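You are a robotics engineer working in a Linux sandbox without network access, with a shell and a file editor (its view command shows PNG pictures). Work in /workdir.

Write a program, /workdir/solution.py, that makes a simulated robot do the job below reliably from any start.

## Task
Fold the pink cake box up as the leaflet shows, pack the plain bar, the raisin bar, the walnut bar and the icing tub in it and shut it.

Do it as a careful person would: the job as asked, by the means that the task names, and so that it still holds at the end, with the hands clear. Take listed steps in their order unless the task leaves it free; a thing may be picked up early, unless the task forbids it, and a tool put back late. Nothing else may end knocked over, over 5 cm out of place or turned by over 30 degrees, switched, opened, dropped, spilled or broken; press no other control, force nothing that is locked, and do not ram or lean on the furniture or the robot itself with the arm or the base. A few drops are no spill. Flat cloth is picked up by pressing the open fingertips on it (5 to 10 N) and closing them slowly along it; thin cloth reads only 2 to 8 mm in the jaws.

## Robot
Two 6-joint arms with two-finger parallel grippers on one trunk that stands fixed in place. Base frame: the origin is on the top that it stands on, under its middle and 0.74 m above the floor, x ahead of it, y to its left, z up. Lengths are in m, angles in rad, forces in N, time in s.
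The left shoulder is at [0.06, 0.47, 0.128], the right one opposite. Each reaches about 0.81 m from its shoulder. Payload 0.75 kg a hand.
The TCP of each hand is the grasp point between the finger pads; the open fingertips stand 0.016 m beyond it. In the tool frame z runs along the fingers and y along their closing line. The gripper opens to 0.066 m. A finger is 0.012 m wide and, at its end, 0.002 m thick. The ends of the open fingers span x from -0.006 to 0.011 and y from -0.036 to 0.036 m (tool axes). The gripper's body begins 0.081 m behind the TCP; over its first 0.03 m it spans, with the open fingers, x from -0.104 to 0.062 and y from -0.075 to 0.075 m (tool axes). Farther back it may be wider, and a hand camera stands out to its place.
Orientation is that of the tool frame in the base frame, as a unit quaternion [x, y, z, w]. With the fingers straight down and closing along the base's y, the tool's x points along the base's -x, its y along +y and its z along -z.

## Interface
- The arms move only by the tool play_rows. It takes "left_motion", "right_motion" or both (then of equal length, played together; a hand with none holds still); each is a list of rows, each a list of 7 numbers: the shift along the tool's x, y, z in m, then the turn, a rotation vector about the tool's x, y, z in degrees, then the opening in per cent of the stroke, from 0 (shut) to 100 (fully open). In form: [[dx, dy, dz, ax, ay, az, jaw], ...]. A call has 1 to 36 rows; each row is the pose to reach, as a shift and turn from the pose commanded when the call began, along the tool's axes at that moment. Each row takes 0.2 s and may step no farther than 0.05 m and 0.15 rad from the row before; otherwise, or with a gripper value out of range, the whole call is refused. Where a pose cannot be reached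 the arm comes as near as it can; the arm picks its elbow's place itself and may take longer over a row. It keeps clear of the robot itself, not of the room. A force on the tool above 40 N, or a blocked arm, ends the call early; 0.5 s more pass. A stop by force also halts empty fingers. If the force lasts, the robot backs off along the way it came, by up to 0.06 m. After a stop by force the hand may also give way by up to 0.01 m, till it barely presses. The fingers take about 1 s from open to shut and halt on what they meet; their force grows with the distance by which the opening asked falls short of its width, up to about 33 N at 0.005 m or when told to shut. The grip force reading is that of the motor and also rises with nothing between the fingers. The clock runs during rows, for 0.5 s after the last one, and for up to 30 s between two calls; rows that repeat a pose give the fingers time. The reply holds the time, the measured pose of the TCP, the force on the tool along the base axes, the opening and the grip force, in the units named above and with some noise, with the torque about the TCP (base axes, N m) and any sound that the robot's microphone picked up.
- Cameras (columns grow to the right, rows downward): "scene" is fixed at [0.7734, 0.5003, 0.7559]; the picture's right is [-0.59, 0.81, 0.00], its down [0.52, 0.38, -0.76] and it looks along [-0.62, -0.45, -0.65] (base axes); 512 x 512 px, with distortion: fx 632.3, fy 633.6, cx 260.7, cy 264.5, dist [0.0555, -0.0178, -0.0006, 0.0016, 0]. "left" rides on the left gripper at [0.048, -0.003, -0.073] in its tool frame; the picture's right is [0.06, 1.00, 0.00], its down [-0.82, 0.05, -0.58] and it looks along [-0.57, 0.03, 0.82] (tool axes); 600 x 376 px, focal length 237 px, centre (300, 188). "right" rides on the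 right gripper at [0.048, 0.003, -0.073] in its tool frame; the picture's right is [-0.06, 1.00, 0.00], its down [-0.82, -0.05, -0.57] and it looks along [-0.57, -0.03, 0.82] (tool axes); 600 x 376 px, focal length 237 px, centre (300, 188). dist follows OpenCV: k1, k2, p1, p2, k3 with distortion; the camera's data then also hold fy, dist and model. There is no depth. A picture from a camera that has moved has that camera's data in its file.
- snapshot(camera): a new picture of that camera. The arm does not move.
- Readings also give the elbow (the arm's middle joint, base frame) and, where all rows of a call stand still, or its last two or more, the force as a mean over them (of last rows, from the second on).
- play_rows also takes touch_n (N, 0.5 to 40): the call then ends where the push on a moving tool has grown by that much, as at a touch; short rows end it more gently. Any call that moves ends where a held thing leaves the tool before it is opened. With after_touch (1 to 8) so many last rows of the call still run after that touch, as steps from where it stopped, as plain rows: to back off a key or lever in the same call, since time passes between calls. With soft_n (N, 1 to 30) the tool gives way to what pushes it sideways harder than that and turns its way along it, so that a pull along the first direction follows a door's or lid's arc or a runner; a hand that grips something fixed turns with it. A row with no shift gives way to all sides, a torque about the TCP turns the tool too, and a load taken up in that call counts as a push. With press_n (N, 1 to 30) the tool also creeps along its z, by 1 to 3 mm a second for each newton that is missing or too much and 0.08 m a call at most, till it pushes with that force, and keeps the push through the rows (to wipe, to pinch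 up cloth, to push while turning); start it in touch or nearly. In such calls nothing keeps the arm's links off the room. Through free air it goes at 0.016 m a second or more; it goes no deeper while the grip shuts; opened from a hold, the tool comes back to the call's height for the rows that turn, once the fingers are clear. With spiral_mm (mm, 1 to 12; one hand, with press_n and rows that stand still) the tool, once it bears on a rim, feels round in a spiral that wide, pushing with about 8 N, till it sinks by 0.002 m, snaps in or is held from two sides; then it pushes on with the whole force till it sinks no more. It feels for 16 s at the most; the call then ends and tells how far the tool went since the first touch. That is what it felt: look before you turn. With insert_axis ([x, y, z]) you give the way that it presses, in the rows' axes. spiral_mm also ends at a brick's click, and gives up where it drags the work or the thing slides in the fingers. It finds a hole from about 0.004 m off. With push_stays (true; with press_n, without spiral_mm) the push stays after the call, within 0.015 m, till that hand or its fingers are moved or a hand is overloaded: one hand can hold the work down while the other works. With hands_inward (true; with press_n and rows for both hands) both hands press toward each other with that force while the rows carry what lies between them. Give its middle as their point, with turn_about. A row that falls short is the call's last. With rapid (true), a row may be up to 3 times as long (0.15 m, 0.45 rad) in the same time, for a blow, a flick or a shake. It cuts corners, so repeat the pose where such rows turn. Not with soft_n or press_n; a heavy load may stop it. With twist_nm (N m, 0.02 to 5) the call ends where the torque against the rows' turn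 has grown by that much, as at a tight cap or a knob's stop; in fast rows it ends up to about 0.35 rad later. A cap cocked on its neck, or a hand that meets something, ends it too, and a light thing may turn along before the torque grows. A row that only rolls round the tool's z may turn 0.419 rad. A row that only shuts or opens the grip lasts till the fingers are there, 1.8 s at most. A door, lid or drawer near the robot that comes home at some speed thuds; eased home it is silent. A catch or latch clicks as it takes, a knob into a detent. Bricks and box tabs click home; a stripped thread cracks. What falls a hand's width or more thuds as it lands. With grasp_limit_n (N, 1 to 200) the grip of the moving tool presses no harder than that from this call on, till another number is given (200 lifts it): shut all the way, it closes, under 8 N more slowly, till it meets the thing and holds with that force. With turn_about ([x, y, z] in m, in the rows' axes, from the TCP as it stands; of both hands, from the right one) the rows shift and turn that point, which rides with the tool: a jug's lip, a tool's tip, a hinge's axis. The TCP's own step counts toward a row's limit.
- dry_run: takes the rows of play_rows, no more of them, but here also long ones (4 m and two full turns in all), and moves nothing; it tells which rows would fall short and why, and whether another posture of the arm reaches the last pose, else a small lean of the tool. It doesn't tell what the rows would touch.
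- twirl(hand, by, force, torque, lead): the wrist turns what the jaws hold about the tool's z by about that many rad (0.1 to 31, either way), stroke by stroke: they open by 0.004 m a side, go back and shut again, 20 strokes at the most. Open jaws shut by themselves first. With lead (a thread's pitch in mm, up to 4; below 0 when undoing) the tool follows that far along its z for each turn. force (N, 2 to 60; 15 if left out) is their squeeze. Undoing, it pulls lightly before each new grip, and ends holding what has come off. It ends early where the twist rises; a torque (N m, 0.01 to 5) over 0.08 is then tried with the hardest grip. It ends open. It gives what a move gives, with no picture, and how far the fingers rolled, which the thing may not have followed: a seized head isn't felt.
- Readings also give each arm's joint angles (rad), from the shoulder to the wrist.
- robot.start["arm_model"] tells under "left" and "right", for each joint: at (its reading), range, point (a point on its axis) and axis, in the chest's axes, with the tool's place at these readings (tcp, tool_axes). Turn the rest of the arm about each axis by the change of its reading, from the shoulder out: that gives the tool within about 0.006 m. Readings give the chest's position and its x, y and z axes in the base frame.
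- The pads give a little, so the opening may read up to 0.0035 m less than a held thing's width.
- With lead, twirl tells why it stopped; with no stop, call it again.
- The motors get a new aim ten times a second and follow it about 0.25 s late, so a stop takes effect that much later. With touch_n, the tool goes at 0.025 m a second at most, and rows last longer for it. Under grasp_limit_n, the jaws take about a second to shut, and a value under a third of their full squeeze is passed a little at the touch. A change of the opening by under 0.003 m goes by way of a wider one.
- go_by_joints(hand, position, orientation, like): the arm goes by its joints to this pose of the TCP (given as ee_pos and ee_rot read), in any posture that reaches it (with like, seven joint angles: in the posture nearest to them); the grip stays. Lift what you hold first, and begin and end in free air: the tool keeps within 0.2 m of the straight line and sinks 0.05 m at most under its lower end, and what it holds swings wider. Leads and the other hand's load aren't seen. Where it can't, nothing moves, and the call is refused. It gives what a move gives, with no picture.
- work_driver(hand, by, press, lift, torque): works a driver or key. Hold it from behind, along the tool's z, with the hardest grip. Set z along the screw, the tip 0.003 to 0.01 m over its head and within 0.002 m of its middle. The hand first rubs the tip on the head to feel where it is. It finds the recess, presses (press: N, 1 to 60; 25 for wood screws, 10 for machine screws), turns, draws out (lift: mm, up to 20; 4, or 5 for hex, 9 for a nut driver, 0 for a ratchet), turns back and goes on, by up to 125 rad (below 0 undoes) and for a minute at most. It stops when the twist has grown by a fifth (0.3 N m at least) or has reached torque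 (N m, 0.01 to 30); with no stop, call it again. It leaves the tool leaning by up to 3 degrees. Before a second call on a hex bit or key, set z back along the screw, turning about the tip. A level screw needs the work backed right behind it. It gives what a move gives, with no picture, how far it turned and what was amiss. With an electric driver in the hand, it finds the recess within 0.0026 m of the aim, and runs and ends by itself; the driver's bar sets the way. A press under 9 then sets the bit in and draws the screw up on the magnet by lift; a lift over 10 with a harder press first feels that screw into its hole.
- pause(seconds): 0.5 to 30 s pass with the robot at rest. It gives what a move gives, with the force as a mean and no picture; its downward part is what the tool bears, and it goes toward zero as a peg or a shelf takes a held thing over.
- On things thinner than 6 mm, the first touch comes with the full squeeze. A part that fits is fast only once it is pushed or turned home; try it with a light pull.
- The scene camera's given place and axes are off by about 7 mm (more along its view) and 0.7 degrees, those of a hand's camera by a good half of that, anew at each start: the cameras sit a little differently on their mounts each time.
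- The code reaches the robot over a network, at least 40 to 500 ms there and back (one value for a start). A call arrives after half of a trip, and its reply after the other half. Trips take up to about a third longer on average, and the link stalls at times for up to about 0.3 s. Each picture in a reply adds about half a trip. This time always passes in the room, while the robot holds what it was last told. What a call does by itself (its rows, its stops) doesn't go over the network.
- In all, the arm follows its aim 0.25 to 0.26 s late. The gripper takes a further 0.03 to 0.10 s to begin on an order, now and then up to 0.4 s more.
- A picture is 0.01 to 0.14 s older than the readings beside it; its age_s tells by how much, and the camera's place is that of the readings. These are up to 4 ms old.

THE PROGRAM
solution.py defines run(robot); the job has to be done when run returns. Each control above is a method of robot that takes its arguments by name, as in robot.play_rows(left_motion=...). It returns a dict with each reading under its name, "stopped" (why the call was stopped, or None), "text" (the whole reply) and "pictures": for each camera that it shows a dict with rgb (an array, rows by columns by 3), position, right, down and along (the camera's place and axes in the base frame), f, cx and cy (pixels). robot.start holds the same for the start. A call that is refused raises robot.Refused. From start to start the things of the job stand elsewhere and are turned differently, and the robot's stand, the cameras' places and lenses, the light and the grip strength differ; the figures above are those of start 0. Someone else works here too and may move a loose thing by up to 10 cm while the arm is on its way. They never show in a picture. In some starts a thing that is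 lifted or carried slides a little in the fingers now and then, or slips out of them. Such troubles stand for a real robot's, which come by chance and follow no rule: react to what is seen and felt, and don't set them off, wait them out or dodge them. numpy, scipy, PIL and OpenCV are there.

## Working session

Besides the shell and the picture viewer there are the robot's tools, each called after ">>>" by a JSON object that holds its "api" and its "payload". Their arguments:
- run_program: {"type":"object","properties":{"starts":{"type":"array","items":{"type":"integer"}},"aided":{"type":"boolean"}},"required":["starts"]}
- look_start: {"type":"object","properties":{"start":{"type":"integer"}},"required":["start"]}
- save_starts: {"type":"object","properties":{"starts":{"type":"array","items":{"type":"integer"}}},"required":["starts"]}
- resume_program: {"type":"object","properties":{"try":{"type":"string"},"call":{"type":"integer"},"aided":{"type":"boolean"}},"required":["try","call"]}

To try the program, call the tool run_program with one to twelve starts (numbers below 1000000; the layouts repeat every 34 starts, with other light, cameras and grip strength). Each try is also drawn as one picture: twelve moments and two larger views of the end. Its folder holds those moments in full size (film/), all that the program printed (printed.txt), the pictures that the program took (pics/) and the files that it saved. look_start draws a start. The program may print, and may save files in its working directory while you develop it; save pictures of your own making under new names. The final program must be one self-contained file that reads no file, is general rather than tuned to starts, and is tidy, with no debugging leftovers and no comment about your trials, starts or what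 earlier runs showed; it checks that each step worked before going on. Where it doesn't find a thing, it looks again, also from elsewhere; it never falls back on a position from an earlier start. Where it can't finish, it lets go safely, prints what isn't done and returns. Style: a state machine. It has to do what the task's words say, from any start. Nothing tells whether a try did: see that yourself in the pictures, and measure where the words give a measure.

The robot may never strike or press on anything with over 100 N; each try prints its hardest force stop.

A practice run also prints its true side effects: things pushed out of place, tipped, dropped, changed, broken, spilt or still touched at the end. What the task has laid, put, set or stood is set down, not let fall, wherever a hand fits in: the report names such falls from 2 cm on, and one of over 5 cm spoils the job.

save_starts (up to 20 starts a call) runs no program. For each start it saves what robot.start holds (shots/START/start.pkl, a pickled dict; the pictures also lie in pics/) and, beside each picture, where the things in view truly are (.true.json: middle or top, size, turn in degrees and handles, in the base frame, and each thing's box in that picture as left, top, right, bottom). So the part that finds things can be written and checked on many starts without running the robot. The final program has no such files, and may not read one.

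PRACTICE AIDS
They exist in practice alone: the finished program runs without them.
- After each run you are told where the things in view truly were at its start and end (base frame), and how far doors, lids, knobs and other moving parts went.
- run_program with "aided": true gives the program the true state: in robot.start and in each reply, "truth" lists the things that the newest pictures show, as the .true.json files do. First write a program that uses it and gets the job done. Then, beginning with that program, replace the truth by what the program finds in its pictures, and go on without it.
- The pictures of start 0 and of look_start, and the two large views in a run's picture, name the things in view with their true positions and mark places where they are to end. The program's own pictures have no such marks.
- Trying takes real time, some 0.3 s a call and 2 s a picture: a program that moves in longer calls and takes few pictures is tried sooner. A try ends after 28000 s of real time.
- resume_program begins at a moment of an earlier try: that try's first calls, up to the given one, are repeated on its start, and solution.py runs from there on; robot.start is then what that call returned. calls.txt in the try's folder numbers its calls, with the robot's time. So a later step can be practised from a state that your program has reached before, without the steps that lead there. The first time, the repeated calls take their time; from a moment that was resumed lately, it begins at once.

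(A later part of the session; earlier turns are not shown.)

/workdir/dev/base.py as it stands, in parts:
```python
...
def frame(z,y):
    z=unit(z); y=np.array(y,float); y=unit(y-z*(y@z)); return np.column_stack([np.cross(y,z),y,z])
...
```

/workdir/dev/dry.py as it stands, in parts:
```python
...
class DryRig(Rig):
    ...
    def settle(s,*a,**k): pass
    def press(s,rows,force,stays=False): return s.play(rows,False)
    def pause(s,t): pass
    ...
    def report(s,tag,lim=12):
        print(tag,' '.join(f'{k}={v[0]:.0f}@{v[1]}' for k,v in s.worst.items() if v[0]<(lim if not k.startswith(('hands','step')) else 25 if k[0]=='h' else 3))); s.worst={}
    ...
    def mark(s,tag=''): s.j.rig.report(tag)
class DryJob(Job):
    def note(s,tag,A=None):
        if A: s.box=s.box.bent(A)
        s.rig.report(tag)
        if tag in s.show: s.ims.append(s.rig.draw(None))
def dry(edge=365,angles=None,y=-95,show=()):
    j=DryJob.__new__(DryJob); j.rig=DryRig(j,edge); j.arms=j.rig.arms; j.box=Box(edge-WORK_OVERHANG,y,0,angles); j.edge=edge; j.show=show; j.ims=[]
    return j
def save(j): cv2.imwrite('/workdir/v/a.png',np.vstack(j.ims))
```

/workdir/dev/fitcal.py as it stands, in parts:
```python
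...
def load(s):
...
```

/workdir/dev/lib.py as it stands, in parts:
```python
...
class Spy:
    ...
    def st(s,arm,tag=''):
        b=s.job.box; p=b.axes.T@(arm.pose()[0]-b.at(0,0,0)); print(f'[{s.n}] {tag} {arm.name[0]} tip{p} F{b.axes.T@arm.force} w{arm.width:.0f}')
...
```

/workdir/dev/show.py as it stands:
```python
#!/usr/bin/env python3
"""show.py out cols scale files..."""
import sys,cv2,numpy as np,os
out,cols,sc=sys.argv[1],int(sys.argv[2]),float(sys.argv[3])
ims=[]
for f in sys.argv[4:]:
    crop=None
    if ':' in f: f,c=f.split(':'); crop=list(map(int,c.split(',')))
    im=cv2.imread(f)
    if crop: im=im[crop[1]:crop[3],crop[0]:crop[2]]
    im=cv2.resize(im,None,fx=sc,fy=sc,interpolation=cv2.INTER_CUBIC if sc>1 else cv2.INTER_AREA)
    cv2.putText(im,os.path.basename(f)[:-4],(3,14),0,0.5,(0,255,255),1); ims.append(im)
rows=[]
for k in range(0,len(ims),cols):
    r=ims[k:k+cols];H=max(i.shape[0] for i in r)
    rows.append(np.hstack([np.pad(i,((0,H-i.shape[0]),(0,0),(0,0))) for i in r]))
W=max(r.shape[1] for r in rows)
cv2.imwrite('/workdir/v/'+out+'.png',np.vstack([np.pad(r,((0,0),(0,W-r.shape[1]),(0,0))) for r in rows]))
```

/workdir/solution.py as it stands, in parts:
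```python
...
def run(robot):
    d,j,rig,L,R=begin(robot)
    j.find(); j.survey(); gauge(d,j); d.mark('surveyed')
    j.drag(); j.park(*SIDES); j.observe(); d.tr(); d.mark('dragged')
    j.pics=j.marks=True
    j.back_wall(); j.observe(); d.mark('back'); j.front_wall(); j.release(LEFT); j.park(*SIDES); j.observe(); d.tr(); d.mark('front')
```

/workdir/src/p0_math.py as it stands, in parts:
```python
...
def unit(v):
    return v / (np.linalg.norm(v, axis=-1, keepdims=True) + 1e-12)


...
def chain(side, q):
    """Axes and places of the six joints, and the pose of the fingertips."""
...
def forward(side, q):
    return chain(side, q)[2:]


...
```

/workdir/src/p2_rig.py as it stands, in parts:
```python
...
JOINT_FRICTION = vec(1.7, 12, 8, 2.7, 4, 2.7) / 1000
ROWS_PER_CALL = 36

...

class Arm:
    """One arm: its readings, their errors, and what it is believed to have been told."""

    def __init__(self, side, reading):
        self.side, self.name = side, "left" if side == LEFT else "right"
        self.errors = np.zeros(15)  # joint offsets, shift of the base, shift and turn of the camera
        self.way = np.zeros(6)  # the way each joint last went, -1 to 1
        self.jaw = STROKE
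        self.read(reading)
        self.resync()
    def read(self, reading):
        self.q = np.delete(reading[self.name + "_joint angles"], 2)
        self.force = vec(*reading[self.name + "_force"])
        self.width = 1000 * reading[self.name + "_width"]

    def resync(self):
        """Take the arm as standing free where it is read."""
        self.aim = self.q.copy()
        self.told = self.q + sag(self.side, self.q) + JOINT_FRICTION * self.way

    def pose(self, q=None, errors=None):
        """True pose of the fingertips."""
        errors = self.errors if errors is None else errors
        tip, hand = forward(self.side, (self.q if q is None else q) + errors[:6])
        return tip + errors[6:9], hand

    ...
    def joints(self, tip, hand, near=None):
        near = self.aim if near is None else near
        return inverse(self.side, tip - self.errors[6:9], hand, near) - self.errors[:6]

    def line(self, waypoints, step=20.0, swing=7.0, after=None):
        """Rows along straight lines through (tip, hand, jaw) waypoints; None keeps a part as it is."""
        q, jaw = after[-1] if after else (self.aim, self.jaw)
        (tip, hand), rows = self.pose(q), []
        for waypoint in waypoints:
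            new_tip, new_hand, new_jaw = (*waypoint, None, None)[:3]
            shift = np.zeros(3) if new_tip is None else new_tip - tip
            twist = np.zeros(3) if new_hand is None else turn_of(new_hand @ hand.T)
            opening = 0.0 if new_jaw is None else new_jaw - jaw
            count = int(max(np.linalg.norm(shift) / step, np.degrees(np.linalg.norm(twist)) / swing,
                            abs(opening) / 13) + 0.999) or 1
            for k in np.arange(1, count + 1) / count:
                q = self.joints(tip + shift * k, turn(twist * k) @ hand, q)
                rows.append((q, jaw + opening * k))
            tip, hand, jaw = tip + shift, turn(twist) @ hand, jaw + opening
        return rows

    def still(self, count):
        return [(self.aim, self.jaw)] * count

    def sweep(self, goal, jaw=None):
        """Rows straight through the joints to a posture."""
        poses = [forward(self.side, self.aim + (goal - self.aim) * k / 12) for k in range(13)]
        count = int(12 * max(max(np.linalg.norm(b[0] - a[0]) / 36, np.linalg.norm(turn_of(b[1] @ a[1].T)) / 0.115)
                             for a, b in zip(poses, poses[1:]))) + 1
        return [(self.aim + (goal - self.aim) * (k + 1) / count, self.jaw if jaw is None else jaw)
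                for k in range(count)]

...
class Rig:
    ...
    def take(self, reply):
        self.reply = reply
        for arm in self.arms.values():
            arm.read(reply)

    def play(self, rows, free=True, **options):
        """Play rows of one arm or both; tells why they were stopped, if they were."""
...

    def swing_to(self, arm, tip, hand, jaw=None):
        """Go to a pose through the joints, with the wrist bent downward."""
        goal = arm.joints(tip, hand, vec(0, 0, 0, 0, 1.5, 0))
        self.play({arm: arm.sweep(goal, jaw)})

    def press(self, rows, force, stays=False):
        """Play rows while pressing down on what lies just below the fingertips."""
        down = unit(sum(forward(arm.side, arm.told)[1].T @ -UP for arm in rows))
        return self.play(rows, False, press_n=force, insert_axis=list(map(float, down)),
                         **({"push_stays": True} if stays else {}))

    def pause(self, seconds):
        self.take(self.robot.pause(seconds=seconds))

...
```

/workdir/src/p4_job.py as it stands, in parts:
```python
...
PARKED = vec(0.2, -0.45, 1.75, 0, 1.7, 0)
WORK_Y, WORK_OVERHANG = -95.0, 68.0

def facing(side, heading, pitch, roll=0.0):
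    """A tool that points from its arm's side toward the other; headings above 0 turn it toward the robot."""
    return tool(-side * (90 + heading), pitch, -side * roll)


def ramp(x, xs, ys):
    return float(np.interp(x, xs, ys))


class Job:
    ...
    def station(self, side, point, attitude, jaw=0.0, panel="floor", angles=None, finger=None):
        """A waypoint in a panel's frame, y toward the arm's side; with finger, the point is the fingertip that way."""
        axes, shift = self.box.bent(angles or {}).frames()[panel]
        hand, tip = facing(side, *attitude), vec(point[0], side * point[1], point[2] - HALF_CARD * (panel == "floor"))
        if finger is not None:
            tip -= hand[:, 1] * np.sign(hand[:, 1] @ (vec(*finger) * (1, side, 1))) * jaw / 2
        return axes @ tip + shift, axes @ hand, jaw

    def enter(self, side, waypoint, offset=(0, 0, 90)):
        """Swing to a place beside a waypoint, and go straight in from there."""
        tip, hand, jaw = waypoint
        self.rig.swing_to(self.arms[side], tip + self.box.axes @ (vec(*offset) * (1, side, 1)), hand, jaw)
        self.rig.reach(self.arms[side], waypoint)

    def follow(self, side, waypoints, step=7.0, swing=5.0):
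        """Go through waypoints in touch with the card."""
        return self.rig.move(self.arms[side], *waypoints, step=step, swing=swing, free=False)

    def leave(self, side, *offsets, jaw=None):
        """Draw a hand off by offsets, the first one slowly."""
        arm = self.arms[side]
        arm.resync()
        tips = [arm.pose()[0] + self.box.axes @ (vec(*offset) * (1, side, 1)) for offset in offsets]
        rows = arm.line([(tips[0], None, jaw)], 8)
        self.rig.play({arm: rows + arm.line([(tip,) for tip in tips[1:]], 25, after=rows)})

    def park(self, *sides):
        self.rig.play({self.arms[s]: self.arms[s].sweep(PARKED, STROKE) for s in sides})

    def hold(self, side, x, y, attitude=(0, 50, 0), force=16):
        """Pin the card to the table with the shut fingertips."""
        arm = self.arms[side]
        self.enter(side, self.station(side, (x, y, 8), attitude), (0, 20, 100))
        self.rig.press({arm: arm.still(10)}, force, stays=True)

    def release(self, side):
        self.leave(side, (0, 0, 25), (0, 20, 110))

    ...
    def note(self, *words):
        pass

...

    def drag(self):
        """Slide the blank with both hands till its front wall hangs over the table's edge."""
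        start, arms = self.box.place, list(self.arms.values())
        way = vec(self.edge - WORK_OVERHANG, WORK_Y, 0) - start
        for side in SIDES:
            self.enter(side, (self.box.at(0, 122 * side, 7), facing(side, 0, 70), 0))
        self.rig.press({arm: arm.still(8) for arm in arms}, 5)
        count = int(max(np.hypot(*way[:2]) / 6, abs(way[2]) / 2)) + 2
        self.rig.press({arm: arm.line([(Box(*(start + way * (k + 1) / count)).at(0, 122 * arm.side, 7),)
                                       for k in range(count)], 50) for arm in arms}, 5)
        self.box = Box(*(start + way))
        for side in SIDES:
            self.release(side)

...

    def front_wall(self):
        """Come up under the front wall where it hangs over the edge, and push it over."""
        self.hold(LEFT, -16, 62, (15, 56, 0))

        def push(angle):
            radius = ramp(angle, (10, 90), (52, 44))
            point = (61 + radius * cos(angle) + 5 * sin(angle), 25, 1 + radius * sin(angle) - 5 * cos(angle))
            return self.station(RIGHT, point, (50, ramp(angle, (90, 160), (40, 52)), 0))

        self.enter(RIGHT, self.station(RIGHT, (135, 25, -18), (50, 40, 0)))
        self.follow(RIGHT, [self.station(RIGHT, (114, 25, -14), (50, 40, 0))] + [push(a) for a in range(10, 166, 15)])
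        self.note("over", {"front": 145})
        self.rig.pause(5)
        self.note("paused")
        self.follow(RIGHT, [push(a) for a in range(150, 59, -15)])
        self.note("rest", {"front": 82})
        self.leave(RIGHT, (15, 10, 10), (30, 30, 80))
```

>>> {"api": "run_program", "payload": {"starts": [12,1], "aided": true}}

```text
start 12: the program ran to its end; ended at 215 s after 107 calls; force stops 0; side effects: cake box lid is still touched; cake box right dust is still touched; picture: runs/023_start12/film.png
truly, at the start (base frame, m): pink cake box middle [0.168, -0.125, 0.001], turned 85.0 degrees; plain bar middle [0.207, 0.283, 0.02], turned 98.0 degrees; pink cake box inside top [0.164, -0.125, 0.002], turned 85.0 degrees; raisin bar middle [0.134, 0.288, 0.02], turned 90.0 degrees; walnut bar middle [0.064, 0.27, 0.02], turned 99.0 degrees; icing tub middle [-0.006, 0.268, 0.021], turned 95.0 degrees; pink cake box left front ear middle [0.245, -0.253, 0.001], turned to -0.0 degrees (shut 90.0, open 0.0); pink cake box left inner wall middle [0.151, -0.31, 0.001], turned to 0.0 degrees (shut 90.0, open 0.0); pink cake box left wall top middle [0.154, -0.28, 0.001], turned to 0.0 degrees (shut 90.0, open 0.0); small cutting board middle [0.102, 0.278, 0.005], turned 95.0 degrees; pink cake box left outer wall middle [0.157, -0.249, 0.001], turned to 0.0 degrees (shut 90.0, open 0.0); pink cake box front wall middle [0.257, -0.133, 0.001], turned to 0.0 degrees (shut 90.0, open 0.0); pink cake box left back ear middle [0.07, -0.237, 0.001], turned to 0.0 degrees (shut 90.0, open 0.0)
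truly, at the end (base frame, m): pink cake box middle [0.25, -0.116, 0.001], turned 93.0 degrees; plain bar middle [0.207, 0.283, 0.02], turned 98.0 degrees; pink cake box inside top [0.246, -0.117, 0.002], turned 93.0 degrees; raisin bar middle [0.134, 0.288, 0.02], turned 90.0 degrees; walnut bar middle [0.064, 0.27, 0.02], turned 99.0 degrees; icing tub middle [-0.006, 0.268, 0.021], turned 95.0 degrees; pink cake box left inner wall middle [0.26, -0.302, 0.001], turned to -0.0 degrees (shut 90.0, open 0.0); pink cake box left front ear middle [0.323, -0.233, 0.028], turned to -1.2 degrees (shut 90.0, open 0.0); pink cake box left wall top middle [0.259, -0.271, 0.001], turned to 0.0 degrees (shut 90.0, open 0.0); pink cake box left outer wall middle [0.257, -0.241, 0.001], turned to 0.0 degrees (shut 90.0, open 0.0); pink cake box left back ear middle [0.176, -0.241, 0.019], turned to -0.0 degrees (shut 90.0, open 0.0); pink cake box left lid wing middle [0.091, -0.234, 0.043], turned to 0.2 degrees (shut 90.0, open 0.0); small cutting board middle [0.102, 0.278, 0.005], turned 95.0 degrees; pink cake box front wall middle [0.315, -0.113, 0.029], turned to 80.6 degrees (shut 90.0, open 0.0); pink cake box back wall middle [0.168, -0.121, 0.02], turned to 41.7 degrees (shut 90.0, open 0.0)
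truly, parts that move: pink cake box left front ear turns from 90 (shut) to 0 (open) degrees: -0 at the start, -2.2 to 3.7 on the way, -1.2 at the end; pink cake box left inner wall turns from 90 (shut) to 0 (open) degrees: 0 at the start, 0 to 0 on the way, -0 at the end; pink cake box left wall top turns from 90 (shut) to 0 (open) degrees: 0 at the start, 0 to 0.9 on the way, 0 at the end; pink cake box left outer wall turns from 90 (shut) to 0 (open) degrees: 0 at the start, 0 to 0.6 on the way, 0 at the end; pink cake box front wall turns from 90 (shut) to 0 (open) degrees: 0 at the start, -28.8 to 138.4 on the way, 80.6 at the end; pink cake box left back ear turns from 90 (shut) to 0 (open) degrees: 0 at the start, 0 to 0 on the way, -0 at the end; pink cake box back wall turns from 90 (shut) to 0 (open) degrees: -0 at the start, -6.7 to 74.5 on the way, 41.7 at the end; pink cake box right outer wall turns from 90 (shut) to 0 (open) degrees: 0 at the start, -0.3 to 0.6 on the way, 0 at the end
survey [1.2 0.5 1.2 1.1 0.8 0.9 1.3 1.1 1.2 0.9 1.7 2.1 1.5 1.5 0.9 1.4] [ 0.2  0.4  0.2 -0.1 -0.4  1.1  0.2 -0.7] 304.5
gauge [ 1.7 -1.2  0. ]
MARK 36 surveyed
[52]  box[ 223. -100.   -4.] 
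MARK 52 dragged
[56] seesaw box[ 229. -100.   -3.] tilt9 z20 front=-24 back=-7
[56]     r tip[103.8 -23.3  -9.4] F[1.2 0.9 7.1] w0
[63] under box[ 230. -100.   -3.] tilt9 z21 front=-29 back=-7 lid=-4
[63]     r tip[102.8 -23.7 -11.8] F[1.3 1.2 5.4] w0
[63]     l tip[-127.2   69.7   28.9] F[-1.2  2.9  1.5] w60
[71] held box[230. -97.  -2.] back=8 be+=4 lid=-3 wing+=13
[71]     r tip[28.7 17.3  6.1] F[-4.2 -9.2 19.2] w0
[71]     l tip[-129.8   69.    27.2] F[-0.3  5.5  2.2] w60
[73] raised box[232. -98.   3.] tilt6 z7 front=6 back=44 be+=9 lid=-70 wing+=2
[73]     r tip[30.5 18.2  8.9] F[-2.1 -7.6 19.3] w0
[73]     l tip[-66.7  76.7  56.9] F[ -2.9   7.4 -11.6] w61
[75] gripped box[ 234. -100.    5.] tilt8 z10 front=8 back=53 be+=17 lid=-87 wing+=4
[75]     r tip[31.9 18.3 11.5] F[-1.8 -7.  17.4] w0
[75]     l tip[-84.7  75.3  57. ] F[1.7 1.9 0.4] w3
[77] over box[ 262. -119.    2.] back=74 be+=15 lid=-48 wing+=4
[77]     r tip[48.1 13.4  6.4] F[ 5.4 -6.9 15.6] w0
[77]     l tip[-43.4  62.1  42.8] F[-11.7  15.7   9.8] w2
[79] paused box[ 262. -119.    3.] back=74 be+=15 lid=-48 wing+=4
[79]     r tip[48.3 13.6  6.5] F[ 5.3 -9.7 19.3] w0
[79]     l tip[-42.7  61.2  42.4] F[-12.7  14.7   8.1] w2
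[81] opened box[ 253. -113.    3.] back=51 be+=4 lid=-32 wing+=12
[81]     r tip[35.7 19.6  5.7] F[ 0.9 -5.9 17.7] w0
[81]     l tip[-82.8  70.7  61.4] F[ 0.5 -2.4 -3. ] w40
[85] done box[ 250. -114.    3.] back=41
MARK 86 back
[99] over box[ 251. -122.    3.] fe-=-2 front=138 back=41 fe+=-2 be+=4
[99]     r tip[ 30.3 -25.1  29.5] F[ 4.4 -0.2  7.1] w0
[99]     l tip[-12.9  50.7   5.4] F[-2.1  4.9 15.4] w0
[101] paused box[ 251. -122.    3.] fe-=-2 front=138 back=41 fe+=-2 be+=4
[101]     r tip[ 30.5 -25.2  29.7] F[4.4 0.9 5.3] w0
[101]     l tip[-12.8  50.4   5.7] F[-2.8  4.4 16.8] w0
[103] rest box[ 251. -122.    3.] front=81 back=41 be+=4 wing+=6
[103]     r tip[ 90.8 -25.1  41.5] F[-3.5 -1.1  0.8] w0
[103]     l tip[-12.8  50.4   5.7] F[-1.7  1.3 16.6] w0
[107]  box[ 250. -116.    3.] front=81 back=42
MARK 107 front

start 1: the program crashed; ended at 149 s after 75 calls; force stops 0; side effects: cake box is still touched; cake box flap is still touched; cake box right dust is still touched; cake box right back ear is still touched; picture: runs/023_start1/film.png
truly, at the start (base frame, m): pink cake box middle [0.206, -0.042, 0.001], turned 68.0 degrees; plain bar middle [0.257, 0.269, 0.02], turned 87.0 degrees; pink cake box inside top [0.202, -0.04, 0.002], turned 68.0 degrees; raisin bar middle [0.187, 0.289, 0.02], turned 79.0 degrees; walnut bar middle [0.114, 0.284, 0.02], turned 88.0 degrees; icing tub middle [0.046, 0.296, 0.021], turned 84.0 degrees; pink cake box left front ear middle [0.241, -0.186, 0.001], turned to -0.0 degrees (shut 90.0, open 0.0); small cutting board middle [0.153, 0.285, 0.005], turned 84.0 degrees; pink cake box left inner wall middle [0.135, -0.213, 0.001], turned to 0.0 degrees (shut 90.0, open 0.0); pink cake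 box left wall top middle [0.147, -0.185, 0.001], turned to 0.0 degrees (shut 90.0, open 0.0); pink cake box left outer wall middle [0.158, -0.157, 0.001], turned to 0.0 degrees (shut 90.0, open 0.0)
truly, at the end (base frame, m): pink cake box middle [0.284, -0.086, 0.001], turned 86.0 degrees; plain bar middle [0.257, 0.269, 0.02], turned 87.0 degrees; pink cake box inside top [0.28, -0.086, 0.002], turned 86.0 degrees; raisin bar middle [0.187, 0.289, 0.02], turned 79.0 degrees; walnut bar middle [0.114, 0.284, 0.02], turned 88.0 degrees; pink cake box right lid wing middle [0.113, 0.034, 0.021], turned to 13.7 degrees (shut 90.0, open 0.0); pink cake box right back ear middle [0.205, 0.04, 0.005], turned to 1.8 degrees (shut 90.0, open 0.0); pink cake box front wall middle [0.373, -0.092, 0.001], turned to -0.3 degrees (shut 90.0, open 0.0); pink cake box lid middle [0.107, -0.074, 0.016], turned to -0.5 degrees (shut 90.0, open 0.0); pink cake box back wall middle [0.195, -0.08, 0.005], turned to 7.5 degrees (shut 90.0, open 0.0); pink cake box right outer wall middle [0.293, 0.038, 0.001], turned to 0.4 degrees (shut 90.0, open 0.0); pink cake box left outer wall middle [0.275, -0.21, 0.001], turned to 0.1 degrees (shut 90.0, open 0.0); pink cake box right front ear middle [0.38, 0.028, 0.001], turned to 0.1 degrees (shut 90.0, open 0.0); pink cake box left front ear middle [0.363, -0.212, 0.001], turned to 1.2 degrees (shut 90.0, open 0.0); pink cake box right wall top middle [0.295, 0.069, 0.001], turned to 0.7 degrees (shut 90.0, open 0.0); pink cake box tuck flap middle [0.023, -0.068, 0.026], turned to -0.6 degrees (shut 90.0, open 0.0)
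truly, parts that move: pink cake box left front ear turns from 90 (shut) to 0 (open) degrees: -0 at the start, -0 to 4 on the way, 1.2 at the end; pink cake box left inner wall turns from 90 (shut) to 0 (open) degrees: 0 at the start, 0 to 0 on the way, -0 at the end; pink cake box left wall top turns from 90 (shut) to 0 (open) degrees: 0 at the start, 0 to 0.7 on the way, 0.7 at the end; pink cake box left outer wall turns from 90 (shut) to 0 (open) degrees: 0 at the start, -0.2 to 0.2 on the way, 0.1 at the end; pink cake box right inner wall turns from 90 (shut) to 0 (open) degrees: 0 at the start, 0 to 0.6 on the way, 0.6 at the end; pink cake box right wall top turns from 90 (shut) to 0 (open) degrees: 0 at the start, 0 to 0.7 on the way, 0.7 at the end; pink cake box left back ear turns from 90 (shut) to 0 (open) degrees: 0 at the start, 0 to 0 on the way, 0 at the end; pink cake box front wall turns from 90 (shut) to 0 (open) degrees: 0 at the start, -29.9 to 0.1 on the way, -0.3 at the end
survey [1.2 0.9 1.2 0.7 1.9 1.  0.6 1.9 1.7 0.9 0.9 0.9 1.3 2.6 1.4 0.9] [ 0.1  0.5 -1.1  0.1  0.7  0.8 -0.8  0.3] 350.5
gauge [-4.4  6.7  0.2]
MARK 36 surveyed
[52]  box[275. -88.  -7.] 
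MARK 52 dragged
[59] seesaw box[279. -88.  -6.] tilt11 z22 front=-25 back=-8 out+=2
[59]     r tip[105.2 -23.3  -7.2] F[1.2 1.  8.8] w0
[67] under box[280. -88.  -6.] tilt11 z23 front=-30 back=-8 lid=-5 out+=2
[67]     r tip[107.8 -27.4 -11.4] F[3.  0.5 4.3] w0
[67]     l tip[-127.2   69.7   30.7] F[-0.7  2.2  1.5] w60
[75] held box[284. -86.  -4.] back=8 be+=2 wing+=14
[75]     r tip[29.3 17.   6.4] F[-2.5 -8.8 18.6] w0
[75]     l tip[-127.7   67.5   28.7] F[-0.7  2.6  0.9] w60
Traceback (most recent call last):
  File "solution.py", line 8, in run
    j.back_wall(); j.observe(); d.mark('back'); j.front_wall(); j.release(LEFT); j.park(*SIDES); j.observe(); d.tr(); d.mark('front')
    ~~~~~~~~~~~^^
  File "/workdir/src/p4_job.py", line 138, in back_wall
    self.follow(LEFT, [spatula(angle) for angle in range(10, 71, 10)])
    ~~~~~~~~~~~^^^^^^^^^^^^^^^^^^^^^^^^^^^^^^^^^^^^^^^^^^^^^^^^^^^^^^^
  File "/workdir/src/p4_job.py", line 44, in follow
    return self.rig.move(self.arms[side], *waypoints, step=step, swing=swing, free=False)
           ~~~~~~~~~~~~~^^^^^^^^^^^^^^^^^^^^^^^^^^^^^^^^^^^^^^^^^^^^^^^^^^^^^^^^^^^^^^^^^
  File "/workdir/src/p2_rig.py", line 137, in move
    return self.play({arm: arm.line(waypoints, step, swing)}, free, **options)
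           ~~~~~~~~~^^^^^^^^^^^^^^^^^^^^^^^^^^^^^^^^^^^^^^^^^^^^^^^^^^^^^^^^^^
  File "/workdir/src/p2_rig.py", line 127, in play
    motions = {arm.name + "_motion": arm.encode(own[first:first + ROWS_PER_CALL]) for arm, own in rows.items()}
                                     ~~~~~~~~~~^^^^^^^^^^^^^^^^^^^^^^^^^^^^^^^^^^
  File "/workdir/src/p2_rig.py", line 97, in encode
    raise Failed(f"a pose is beyond the joints of the {self.name} arm")
lib.Failed: a pose is beyond the joints of the left arm
```

```bash
cd /workdir; python3 dev/show.py a 3 1.1 runs/023_start12/063_scene.png runs/023_start12/073_scene.png runs/023_start12/077_scene.png runs/023_start12/086_scene.png runs/023_start1/067_scene.png runs/023_start1/075_scene.png
```

```text
(no output)
```

View /workdir/v/a.png

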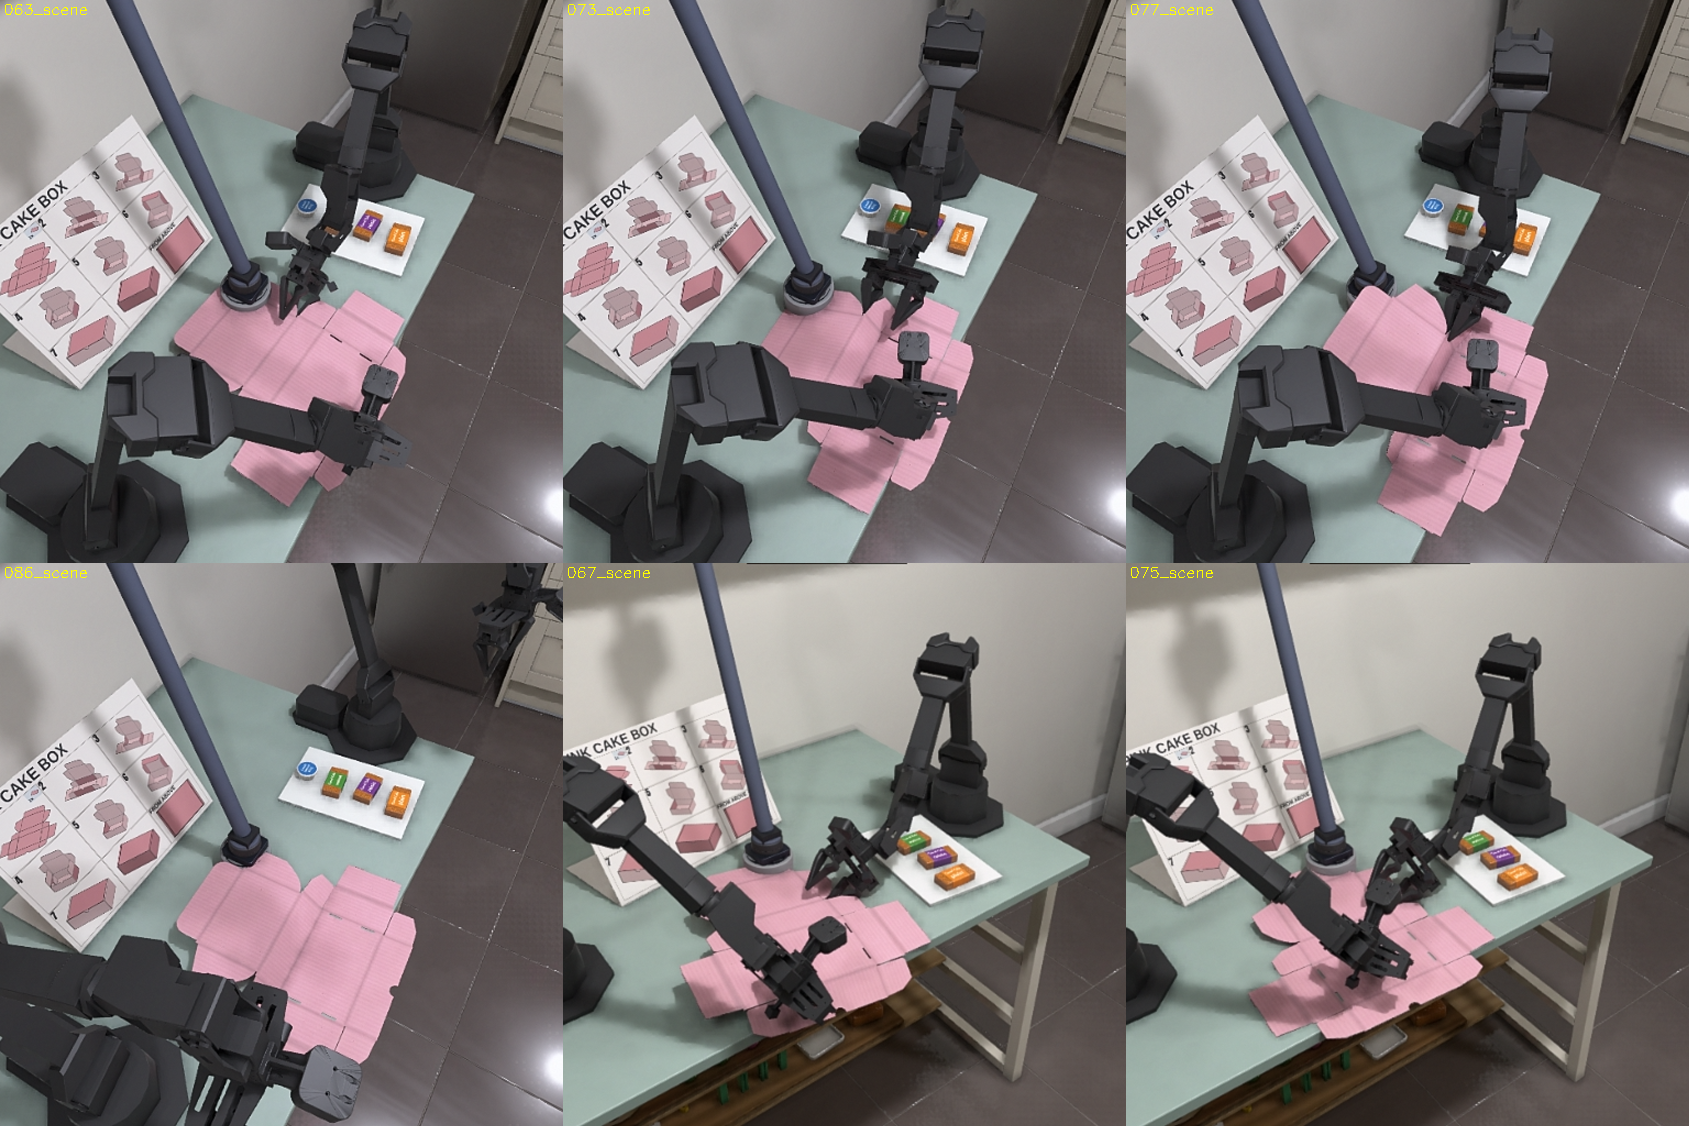

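```bash
cd /workdir
cd dev; cat > t_k.py <<'E'
from lib import *
rows=[]
for run in('023_start12','023_start1'):
    log={l[0]:l[2] for l in pickle.load(open(f'/workdir/runs/{run}/log.pkl','rb'))}
    for f in glob.glob(f'/workdir/runs/{run}/state*.pkl'):
        n=int(f.split('state')[-1][:-4]); st=pickle.load(open(f,'rb'))
        k=max(m for m in log if m<=n and 'left_torque' in log[m]); r=log[k]
        for s,a in st['arms'].items():
            if np.abs(a['aim']-a['q']).max()<1e-9: continue
            ax,pl,tip,H=chain(s,a['q']); tcp=tip-H[:,2]*16; F=vec(*r[a['name']+'_force']); T=vec(*r[a['name']+'_torque'])
            tau=np.array([ax[i]@(np.cross((tcp-pl[i])/1000,F)+T) for i in range(6)]); dq=a['told']-a['q']-sag(s,a['q'])
            print(run[-2:],n,s,np.round(-tau,2).tolist(),np.round(dq*1000).astype(int).tolist())
E
python3 t_k.py | sort -k1,1 -k2,2n
```

```text
12 36 -1 [0.02, 0.01, -0.1, 0.03, -0.07, 0.01] [0, -3, 3, -1, 2, -3]
12 56 -1 [0.17, 3.07, 2.4, -0.47, 0.15, 0.01] [3, 19, 15, 8, -7, -14]
12 56 1 [-0.18, 0.04, 0.57, -0.18, 0.37, 0.0] [2, -8, 5, -3, 1, 3]
12 63 -1 [0.15, 2.51, 2.17, -0.42, 0.27, 0.03] [1, 15, 12, 6, -2, -12]
12 63 1 [-0.42, 0.55, -0.51, 0.15, 0.14, 0.04] [3, 7, -11, -6, 11, 11]
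12 71 -1 [-0.0, 6.7, 1.15, -0.55, -2.11, -0.07] [3, -2, -4, -30, 5, 28]
12 71 1 [0.28, 0.51, -1.26, 0.02, -0.21, -0.05] [-3, 3, -8, -6, 7, 6]
12 73 -1 [0.53, 7.12, 2.26, -0.77, -1.62, -0.04] [5, 3, -1, -29, 4, 19]
12 73 1 [-0.71, -6.21, -6.64, 1.03, -2.66, 0.32] [-11, -36, -31, -6, -15, 54]
12 75 -1 [0.53, 6.4, 2.0, -0.67, -1.47, -0.05] [6, 9, 3, -18, 2, 9]
12 75 1 [0.65, 0.09, -0.32, 0.21, -0.15, 0.35] [7, -7, -7, 4, -14, 33]
12 77 -1 [3.34, 6.21, 3.37, -0.43, 0.05, 0.01] [40, -5, 5, -29, 18, 35]
12 77 1 [-3.1, 3.18, -3.36, 1.06, 1.29, -0.34] [-50, 18, -19, 9, 2, -40]
12 79 -1 [3.82, 7.5, 3.53, -0.38, -0.18, 0.02] [40, -5, 5, -30, 19, 37]
12 79 1 [-3.72, 2.47, -3.62, 1.2, 1.23, -0.37] [-49, 14, -15, 10, 4, -40]
12 81 -1 [1.36, 6.86, 3.06, -0.72, -0.87, 0.02] [10, -9, 6, -36, 16, 39]
12 81 1 [-0.11, -1.37, -0.26, 0.11, -0.49, 0.08] [-2, -17, 1, -8, -1, 8]
12 99 -1 [1.38, 2.98, 2.66, -0.55, 0.22, 0.03] [17, 2, 22, -5, -10, -1]
12 99 1 [-0.39, 7.89, 3.48, -0.64, -0.09, -0.03] [-1, -31, -7, -115, 70, 120]
12 101 -1 [1.13, 2.32, 2.47, -0.63, 0.38, 0.01] [17, 4, 20, -5, -7, -1]
12 101 1 [-0.81, 8.7, 4.07, -0.82, -0.09, -0.05] [-1, -31, -6, -115, 70, 120]
12 103 -1 [-0.63, 0.11, -0.83, 0.05, -0.62, -0.04] [0, 17, -4, 0, 5, -2]
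12 103 1 [-0.78, 8.9, 5.03, -0.93, 0.29, -0.01] [-1, -31, -6, -115, 70, 120]
t1 36 -1 [0.01, 0.03, 0.17, -0.03, 0.12, -0.02] [0, -7, 5, -1, 1, 3]
t1 59 -1 [0.1, 4.07, 2.91, -0.52, 0.24, 0.05] [7, 23, 12, -5, -3, 1]
t1 59 1 [-0.08, -0.25, -0.07, -0.07, 0.17, -0.0] [-2, -8, 3, -1, 2, 3]
t1 67 -1 [0.99, 2.27, 2.12, -0.25, 0.63, -0.02] [16, 17, 7, -5, 2, 5]
t1 67 1 [-0.06, 0.56, -0.27, 0.12, -0.18, 0.06] [6, 14, -5, 22, 2, -17]
t1 75 -1 [0.59, 7.02, 1.58, -0.49, -1.83, -0.02] [6, 3, -8, -29, 9, 29]
t1 75 1 [0.13, 0.05, -0.79, 0.05, 0.15, -0.07] [-1, 5, 0, 3, 4, -10]
```

```bash
cd /workdir; python3 - <<'E'
p='/workdir/src/p2_rig.py'; s=open(p).read()
s=s.replace("ROWS_PER_CALL = 36","JOINT_STIFFNESS = vec(70, 170, 185, 100, 130, 9) * 1000\nROWS_PER_CALL = 36")
s=s.replace('''class Arm:
''','''def give(side, q, force):
    """How far each joint's command must lead for the fingertips to push with a force."""
    axes, places, tip, _ = chain(side, q)
    return np.cross(axes, tip - places) @ force / JOINT_STIFFNESS


class Arm:
''')
s=s.replace('''    def line(self,''','''    def leaning(self, waypoint, force):
        """The waypoint to command so that the fingertips rest at this one while they push with a force."""
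        tip, hand, jaw = waypoint
        q = self.joints(tip, hand)
        return (*self.pose(q + give(self.side, q, force)), jaw)

    def line(self,''')
a=s.index('    def press(self'); b=s.index('    def pause(')
s=s[:a]+'''    def press(self, rows, force):
        """Play rows while pressing down on what lies just below the fingertips."""
        down = unit(sum(forward(arm.side, arm.told)[1].T @ -UP for arm in rows))
        return self.play(rows, False, press_n=force, insert_axis=list(map(float, down)))

    def pin(self, arm, force):
        """Press straight down on what lies just below the fingertips, and keep pressing."""
        tip, hand = forward(arm.side, arm.told)
        way = unit(forward(arm.side, arm.told + give(arm.side, arm.told, -UP))[0] - tip)
        return self.play({arm: arm.still(12)}, False, press_n=float(force * -way[2]), push_stays=True,
                         insert_axis=list(map(float, hand.T @ way)))

'''+s[b:]
open(p,'w').write(s)
p='/workdir/src/p4_job.py'; s=open(p).read()
s=s.replace("self.rig.press({arm: arm.still(10)}, force, stays=True)","self.rig.pin(arm, force)").replace("(x, y, 8), attitude)","(x, y, 6), attitude)")
s=s.replace("WORK_Y, WORK_OVERHANG = -95.0, 68.0","WORK_Y, WORK_YAW, WORK_OVERHANG = -108.0, 25.0, 68.0")
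s=s.replace('''    def follow(self''','''    def pushing(self, side, waypoint, force):
        """A waypoint at which the fingertips push with a force that is given in the box frame."""
        return self.arms[side].leaning(waypoint, self.box.axes @ (vec(*force) * (1, side, 1)))

    def follow(self''')
a=s.index('    def drag(self'); b=s.index('    def front_wall')
s=s[:a]+'''    def drag(self, goal):
        """Slide the blank to a place with a fingertip on each side wall."""
        start, arms = self.box.place, list(self.arms.values())
        way = vec(*goal) - start

        def spot(side, place):
            return Box(*place).at(-20, 122 * side, 7)

        for side in SIDES:
            self.enter(side, (spot(side, start), facing(side, 0, 70), 0))
        self.rig.press({arm: arm.still(8) for arm in arms}, 5)
        slip = {arm: spot(arm.side, start) - arm.pose()[0] for arm in arms}
        shares = np.linspace(0, 1, int(np.hypot(*way[:2]) / 7 + abs(way[2]) / 3) + 3)[1:]
        places = [start + way * vec(min(k / 0.7, 1), min(k / 0.7, 1), max(k - 0.2, 0) / 0.8) for k in shares]
        self.rig.press({arm: arm.line([(spot(arm.side, place),) for place in places], 50) for arm in arms}, 5)
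        for _ in range(3):
            misses = {arm: (spot(arm.side, goal) - arm.pose()[0] - slip[arm]) * (1, 1, 0) for arm in arms}
            self.note("drag", *misses.values())
            if max(map(np.linalg.norm, misses.values())) < 3:
                break
            self.rig.press({arm: arm.line([(arm.pose(arm.aim)[0] + misses[arm],), (None,)], 4) for arm in arms}, 5)
        self.box = Box(*goal, self.box.angles)
        for side in SIDES:
            self.release(side)

    def back_wall(self):
        """Tip the blank over the table's edge, slip a finger under the lid, raise it, grip it and overbend the wall."""
        self.enter(LEFT, self.station(LEFT, (106, -80, 6), (-10, 65, 0)))
        self.follow(LEFT, [self.station(LEFT, (104, -80, -14), (-10, 65, 0))], 2)
        self.note("seesaw")

        def spatula(wall, lid, jaw, force):
            point = (ramp(wall, (10, 50), (-128, -138)), ramp(wall, (10, 50), (82, 68)), -jaw / 60)
            attitude = (ramp(wall, (15, 55), (0, -20)), ramp(wall, (5, 55), (30, 0)), -90)
            waypoint = self.station(RIGHT, point, attitude, jaw, "lid", {"back": wall, "lid": lid}, (0, 0, -1))
            return self.pushing(RIGHT, waypoint, vec(sin(wall), 0, cos(wall)) * force)

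        self.enter(RIGHT, self.station(RIGHT, (-129, 140, 5), (0, 30, -90), 60, finger=(0, 0, -1)))
        self.follow(RIGHT, [self.station(RIGHT, (-128, 84, 5), (0, 30, -90), 60, finger=(0, 0, -1))], 10)
        self.note("under")
        self.leave(LEFT, (0, 0, 18), (0, 0, 60))
        self.hold(LEFT, 28, -10, (30, 52, 0), 20)
        self.note("held")
        self.follow(RIGHT, [spatula(angle, 0, 60, 2.5) for angle in range(10, 71, 10)])
        self.note("raised", {"back": 70})
        self.follow(RIGHT, [spatula(75, 0, 4, 2.5)] + [spatula(75, 0, 0, 2.5)] * 4)
        self.note("gripped")
        self.follow(RIGHT, [spatula(angle, ramp(angle, (80, 130, 150), (0, -50, -80)), 0, ramp(angle, (80, 110, 150), (3.5, 6, 8)))
                            for angle in np.linspace(80, 150, 8)])
        self.note("over", {"back": 148, "lid": -76})
        self.rig.pause(6)
        self.note("paused")
        self.follow(RIGHT, [spatula(angle, ramp(angle, (82, 150), (-38, -80)), 0, ramp(angle, (82, 150), (0, 5)))
                            for angle in np.linspace(142, 82, 6)]
                    + [self.station(RIGHT, (-138, 68, 0), (-20, 0, -90), 40, "lid", {"back": 82, "lid": -38})])
        self.note("opened", {"back": 82, "lid": -40})
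        self.leave(RIGHT, (-8, 35, 8), (-18, 80, 18), (-18, 90, 70))
        self.release(LEFT)
        self.park(*SIDES)
        self.note("done")

'''+s[b:]
s=s.replace("            return self.station(RIGHT, point, (50, ramp(angle, (90, 160), (40, 52)), 0))","            waypoint = self.station(RIGHT, point, (40, ramp(angle, (90, 160), (40, 52)), 0))\n            return self.pushing(RIGHT, waypoint, vec(-sin(angle), 0, cos(angle)) * ramp(angle, (0, 40, 150), (1, 3.5, 6)))")
s=s.replace("(135, 25, -18), (50, 40, 0)","(135, 25, -18), (40, 40, 0)").replace("(114, 25, -14), (50, 40, 0))] + [push(a) for a in range(10, 166, 15)]","(114, 25, -14), (40, 40, 0))] + [push(a) for a in range(15, 151, 15)]").replace("for a in range(150, 59, -15)","for a in range(135, 59, -15)")
open(p,'w').write(s)
p='/workdir/dev/dry.py'; s=open(p).read()
s=s.replace("def dry(edge=365,angles=None,y=-95,show=()):","def dry(edge=352,angles=None,y=WORK_Y,yaw=WORK_YAW,show=(),over=WORK_OVERHANG):").replace("Box(edge-WORK_OVERHANG,y,0,angles)","Box(edge-over,y,yaw,angles)")
s=s.replace("    def press(s,rows,force,stays=False): return s.play(rows,False)","    def press(s,rows,force): return s.play(rows,False)\n    def pin(s,arm,force): pass")
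s=s.replace("        s.rig.report(tag)","        s.rig.report(tag+' '+' '.join(a.name[0]+str(np.degrees(a.q[3:]).round().astype(int).tolist()) for a in s.arms.values() if s.qs and a.pose()[0][2]<200))").replace("class DryJob(Job):","class DryJob(Job):\n    qs=False").replace("def note(s,tag,A=None):\n        if A:","def note(s,tag,A=None,*more):\n        if isinstance(A,dict):")
open(p,'w').write(s)
E
cd dev; cat > t_dry.py <<'E'
from dry import *
for edge in(305,354):
    j=dry(edge,show=('over',)); j.qs=True
    j.back_wall(); j.front_wall(); j.note('end')
    if edge==305: save(j)
E
python3 t_dry.py
```

```text
Traceback (most recent call last):
  File "/workdir/dev/t_dry.py", line 4, in <module>
    j.back_wall(); j.front_wall(); j.note('end')
    ~~~~~~~~~~~^^
  File "/workdir/src/p4_job.py", line 138, in back_wall
    self.enter(LEFT, self.station(LEFT, (106, -80, 6), (-10, 65, 0)))
    ~~~~~~~~~~^^^^^^^^^^^^^^^^^^^^^^^^^^^^^^^^^^^^^^^^^^^^^^^^^^^^^^^
  File "/workdir/src/p4_job.py", line 39, in enter
    self.rig.swing_to(self.arms[side], tip + self.box.axes @ (vec(*offset) * (1, side, 1)), hand, jaw)
    ~~~~~~~~~~~~~~~~~^^^^^^^^^^^^^^^^^^^^^^^^^^^^^^^^^^^^^^^^^^^^^^^^^^^^^^^^^^^^^^^^^^^^^^^^^^^^^^^^^
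  File "/workdir/src/p2_rig.py", line 166, in swing_to
    goal = arm.joints(tip, hand, vec(0, 0, 0, 0, 1.5, 0))
  File "/workdir/src/p2_rig.py", line 68, in joints
    return inverse(self.side, tip - self.errors[6:9], hand, near) - self.errors[:6]
           ~~~~~~~^^^^^^^^^^^^^^^^^^^^^^^^^^^^^^^^^^^^^^^^^^^^^^^
  File "/workdir/src/p0_math.py", line 102, in inverse
    raise Failed("a pose is out of reach")
lib.Failed: a pose is out of reach
```

```bash
cd /workdir; sed -i 's/(106, -80, 6), (-10, 65, 0)))/(106, -75, 6), (0, 54, 0)), (0, 20, 70))/; s/(104, -80, -14), (-10, 65, 0)/(104, -75, -13), (0, 54, 0)/' src/p4_job.py; cd dev; python3 t_dry.py
```

```text
seesaw l[2, 32, -4] 
under r[78, 62, 112] l[2, 32, -4] r.d405/base=7@5
held r[78, 62, 112] l[37, 32, -58] 
raised r[84, 72, -173] l[37, 32, -58] dq=-295@10 r.rail/table=10@10 r.q5=-3@10
gripped r[83, 72, -170] l[37, 32, -58] r.q5=3@11
over r[86, 71, -177] l[37, 32, -58] r.q5=-2@12 r.cam/in-=11@12
paused r[86, 71, -177] l[37, 32, -58] 
opened r[96, 75, 146] l[37, 32, -58] dq=-297@13 r.q5=-5@13
done  r.q5=8@14
over r[36, 77, -129] l[10, 19, -14] r.q1=12@20
paused r[36, 77, -129] l[10, 19, -14] 
rest r[42, 93, -128] l[10, 19, -14] 
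end r[43, 108, -119] l[10, 19, -14] 
seesaw l[6, 38, -10] 
under r[72, 65, 116] l[6, 38, -10] 
held r[72, 65, 116] l[37, 38, -60] 
raised r[80, 74, -169] l[37, 38, -60] dq=-295@10 r.rail/table=10@10 r.q5=-3@10
gripped r[78, 74, -166] l[37, 38, -60] r.q5=7@11
over r[81, 73, -171] l[37, 38, -60] r.q5=4@12 r.cam/table=12@12 r.cam/in-=10@12
paused r[81, 73, -171] l[37, 38, -60] 
opened r[90, 75, 152] l[37, 38, -60] dq=-297@13 r.q5=-5@13
done  r.q5=7@14Traceback (most recent call last):
  File "/workdir/dev/t_dry.py", line 4, in <module>
    j.back_wall(); j.front_wall(); j.note('end')
                   ~~~~~~~~~~~~^^
  File "/workdir/src/p4_job.py", line 182, in front_wall
    self.enter(RIGHT, self.station(RIGHT, (135, 25, -18), (40, 40, 0)))
    ~~~~~~~~~~^^^^^^^^^^^^^^^^^^^^^^^^^^^^^^^^^^^^^^^^^^^^^^^^^^^^^^^^^
  File "/workdir/src/p4_job.py", line 39, in enter
    self.rig.swing_to(self.arms[side], tip + self.box.axes @ (vec(*offset) * (1, side, 1)), hand, jaw)
    ~~~~~~~~~~~~~~~~~^^^^^^^^^^^^^^^^^^^^^^^^^^^^^^^^^^^^^^^^^^^^^^^^^^^^^^^^^^^^^^^^^^^^^^^^^^^^^^^^^
  File "/workdir/src/p2_rig.py", line 166, in swing_to
    goal = arm.joints(tip, hand, vec(0, 0, 0, 0, 1.5, 0))
  File "/workdir/src/p2_rig.py", line 68, in joints
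    return inverse(self.side, tip - self.errors[6:9], hand, near) - self.errors[:6]
           ~~~~~~~^^^^^^^^^^^^^^^^^^^^^^^^^^^^^^^^^^^^^^^^^^^^^^^
  File "/workdir/src/p0_math.py", line 102, in inverse
    raise Failed("a pose is out of reach")
lib.Failed: a pose is out of reach
```

```bash
cd /workdir; python3 - <<'E'
p='/workdir/src/p2_rig.py'; s=open(p).read()
a=s.index('    def swing_to(self'); b=s.index('    def press(self')
s=s[:a]+'''    def swing(self, arm, goal, jaw=None):
        """Go to a posture straight through the joints."""
        if goal[4] * arm.q[4] < 0:
            tip, hand = forward(arm.side, goal)
            self.take(self.robot.go_by_joints(
                hand=arm.name, position=list(map(float, (tip - hand[:, 2] * FINGERTIP) / 1000)),
                orientation=list(map(float, Rotation.from_matrix(hand).as_quat())),
                like=list(map(float, np.insert(goal, 2, 0.0)))))
            arm.resync()
        self.play({arm: arm.sweep(goal, jaw)})

    def swing_to(self, arm, tip, hand, jaw=None, wrist=1):
        """Swing to a pose with the wrist bent the usual way (1) or the other (-1)."""
        goal = arm.joints(tip, hand)
        if goal[4] * wrist < 0:
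            goal = arm.joints(tip, hand, goal * vec(1, 1, 1, 1, -1, 1) + vec(0, 0, 0, np.pi, 0, np.pi))
        self.swing(arm, goal, jaw)

'''+s[b:]
open(p,'w').write(s)
p='/workdir/src/p4_job.py'; s=open(p).read()
s=s.replace("offset=(0, 0, 90)):","offset=(0, 0, 90), wrist=1):").replace("(1, side, 1)), hand, jaw)\n        self.rig.reach","(1, side, 1)), hand, jaw, wrist)\n        self.rig.reach")
s=s.replace("        self.rig.play({self.arms[s]: self.arms[s].sweep(PARKED, STROKE) for s in sides})","""        for side in sides:
            if self.arms[side].q[4] < 0:
                self.rig.swing(self.arms[side], PARKED)
        self.rig.play({self.arms[side]: self.arms[side].sweep(PARKED, STROKE) for side in sides})""")
s=s.replace("60, finger=(0, 0, -1)))\n        self.follow(RIGHT, [self.station(RIGHT, (-128, 84, 5)","60, finger=(0, 0, -1)), (0, 0, 150), -1)\n        self.follow(RIGHT, [self.station(RIGHT, (-128, 84, 5)")
s=s.replace("(-18, 80, 18), (-18, 90, 70))","(-18, 80, 18), (0, 80, 130))")
s=s.replace("(40, 40, 0)","(50, 40, 0)").replace("point, (40, ramp","point, (50, ramp")
s=s.replace("WORK_Y, WORK_YAW, WORK_OVERHANG = -108.0, 25.0, 68.0","LIFTING_PLACE = vec(-68, -108, 25)  # x from the table's edge, y, yaw: the lid is clear of the robot's pole\nWORKING_PLACE = vec(-75, -95, 0)")
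s=s.replace("        way = vec(*goal) - start\n","        goal = goal + vec(self.edge, 0, 0)\n        way = goal - start\n").replace("at(-20, 122 * side, 7)","at(-12, 118 * side, 7)").replace("facing(side, 0, 70), 0))","facing(side, 0, 66), 0), (0, 25, 100))")
open(p,'w').write(s)
p='/workdir/dev/dry.py'; s=open(p).read()
s=s.replace("def dry(edge=352,angles=None,y=WORK_Y,yaw=WORK_YAW,show=(),over=WORK_OVERHANG):","def dry(edge=352,angles=None,place=WORKING_PLACE,show=()):").replace("Box(edge-over,y,yaw,angles)","Box(*(place+(edge,0,0)),angles)")
s=s.replace("    def pin(","    def swing(s,arm,goal,jaw=None): s.play({arm:arm.sweep(goal,jaw)})\n    def pin(")
open(p,'w').write(s)
E
cd dev; cat > t_dry.py <<'E'
from dry import *
for edge in(305,354):
    j=dry(edge,place=LIFTING_PLACE,show=('over',)); j.qs=True
    j.back_wall(); j.drag(WORKING_PLACE); j.note('dragged'); j.park(*SIDES); j.front_wall(); j.note('end')
    if edge==305: save(j)
E
python3 t_dry.py
```

```text
seesaw l[2, 32, -4] 
under r[-102, -62, -68] l[2, 32, -4] r.sing=1@4 r.d405/base=7@5
held r[-102, -62, -68] l[37, 32, -58] 
raised r[-96, -72, 7] l[37, 32, -58] r.rail/table=10@10
gripped r[-97, -72, 10] l[37, 32, -58] 
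over r[-94, -71, 3] l[37, 32, -58] r.cam/in-=11@12
paused r[-94, -71, 3] l[37, 32, -58] 
opened r[-84, -75, -34] l[37, 32, -58] 
done  r.sing=2@16
drag r[37, 27, -74] l[19, 31, -38] r.rail/wing-=0@23 r.rail/lid=0@23 r.cam/wing-=9@23 r.motor/wing-=10@23
dragged r[22, 53, -58] l[13, 48, -32] 
over r[44, 66, -123] l[42, 33, -73] 
paused r[44, 66, -123] l[42, 33, -73] 
rest r[48, 80, -128] l[42, 33, -73] 
end r[45, 92, -121] l[42, 33, -73] 
seesaw l[6, 38, -10] 
under r[-108, -65, -64] l[6, 38, -10] r.sing=1@4
held r[-108, -65, -64] l[37, 38, -60] 
raised r[-100, -74, 11] l[37, 38, -60] r.rail/table=10@10
gripped r[-102, -74, 14] l[37, 38, -60] 
over r[-99, -73, 9] l[37, 38, -60] r.cam/table=12@12 r.cam/in-=10@12
paused r[-99, -73, 9] l[37, 38, -60] 
opened r[-90, -75, -28] l[37, 38, -60] 
done  r.sing=3@16
drag r[37, 32, -81] l[21, 35, -45] r.rail/wing-=0@23 r.rail/lid=0@23 r.cam/wing-=9@23 r.motor/wing-=9@23
dragged r[24, 54, -66] l[16, 51, -39] 
over r[41, 71, -123] l[41, 38, -75] 
paused r[41, 71, -123] l[41, 38, -75] 
rest r[46, 86, -125] l[41, 38, -75] 
end r[45, 99, -118] l[41, 38, -75] 
```

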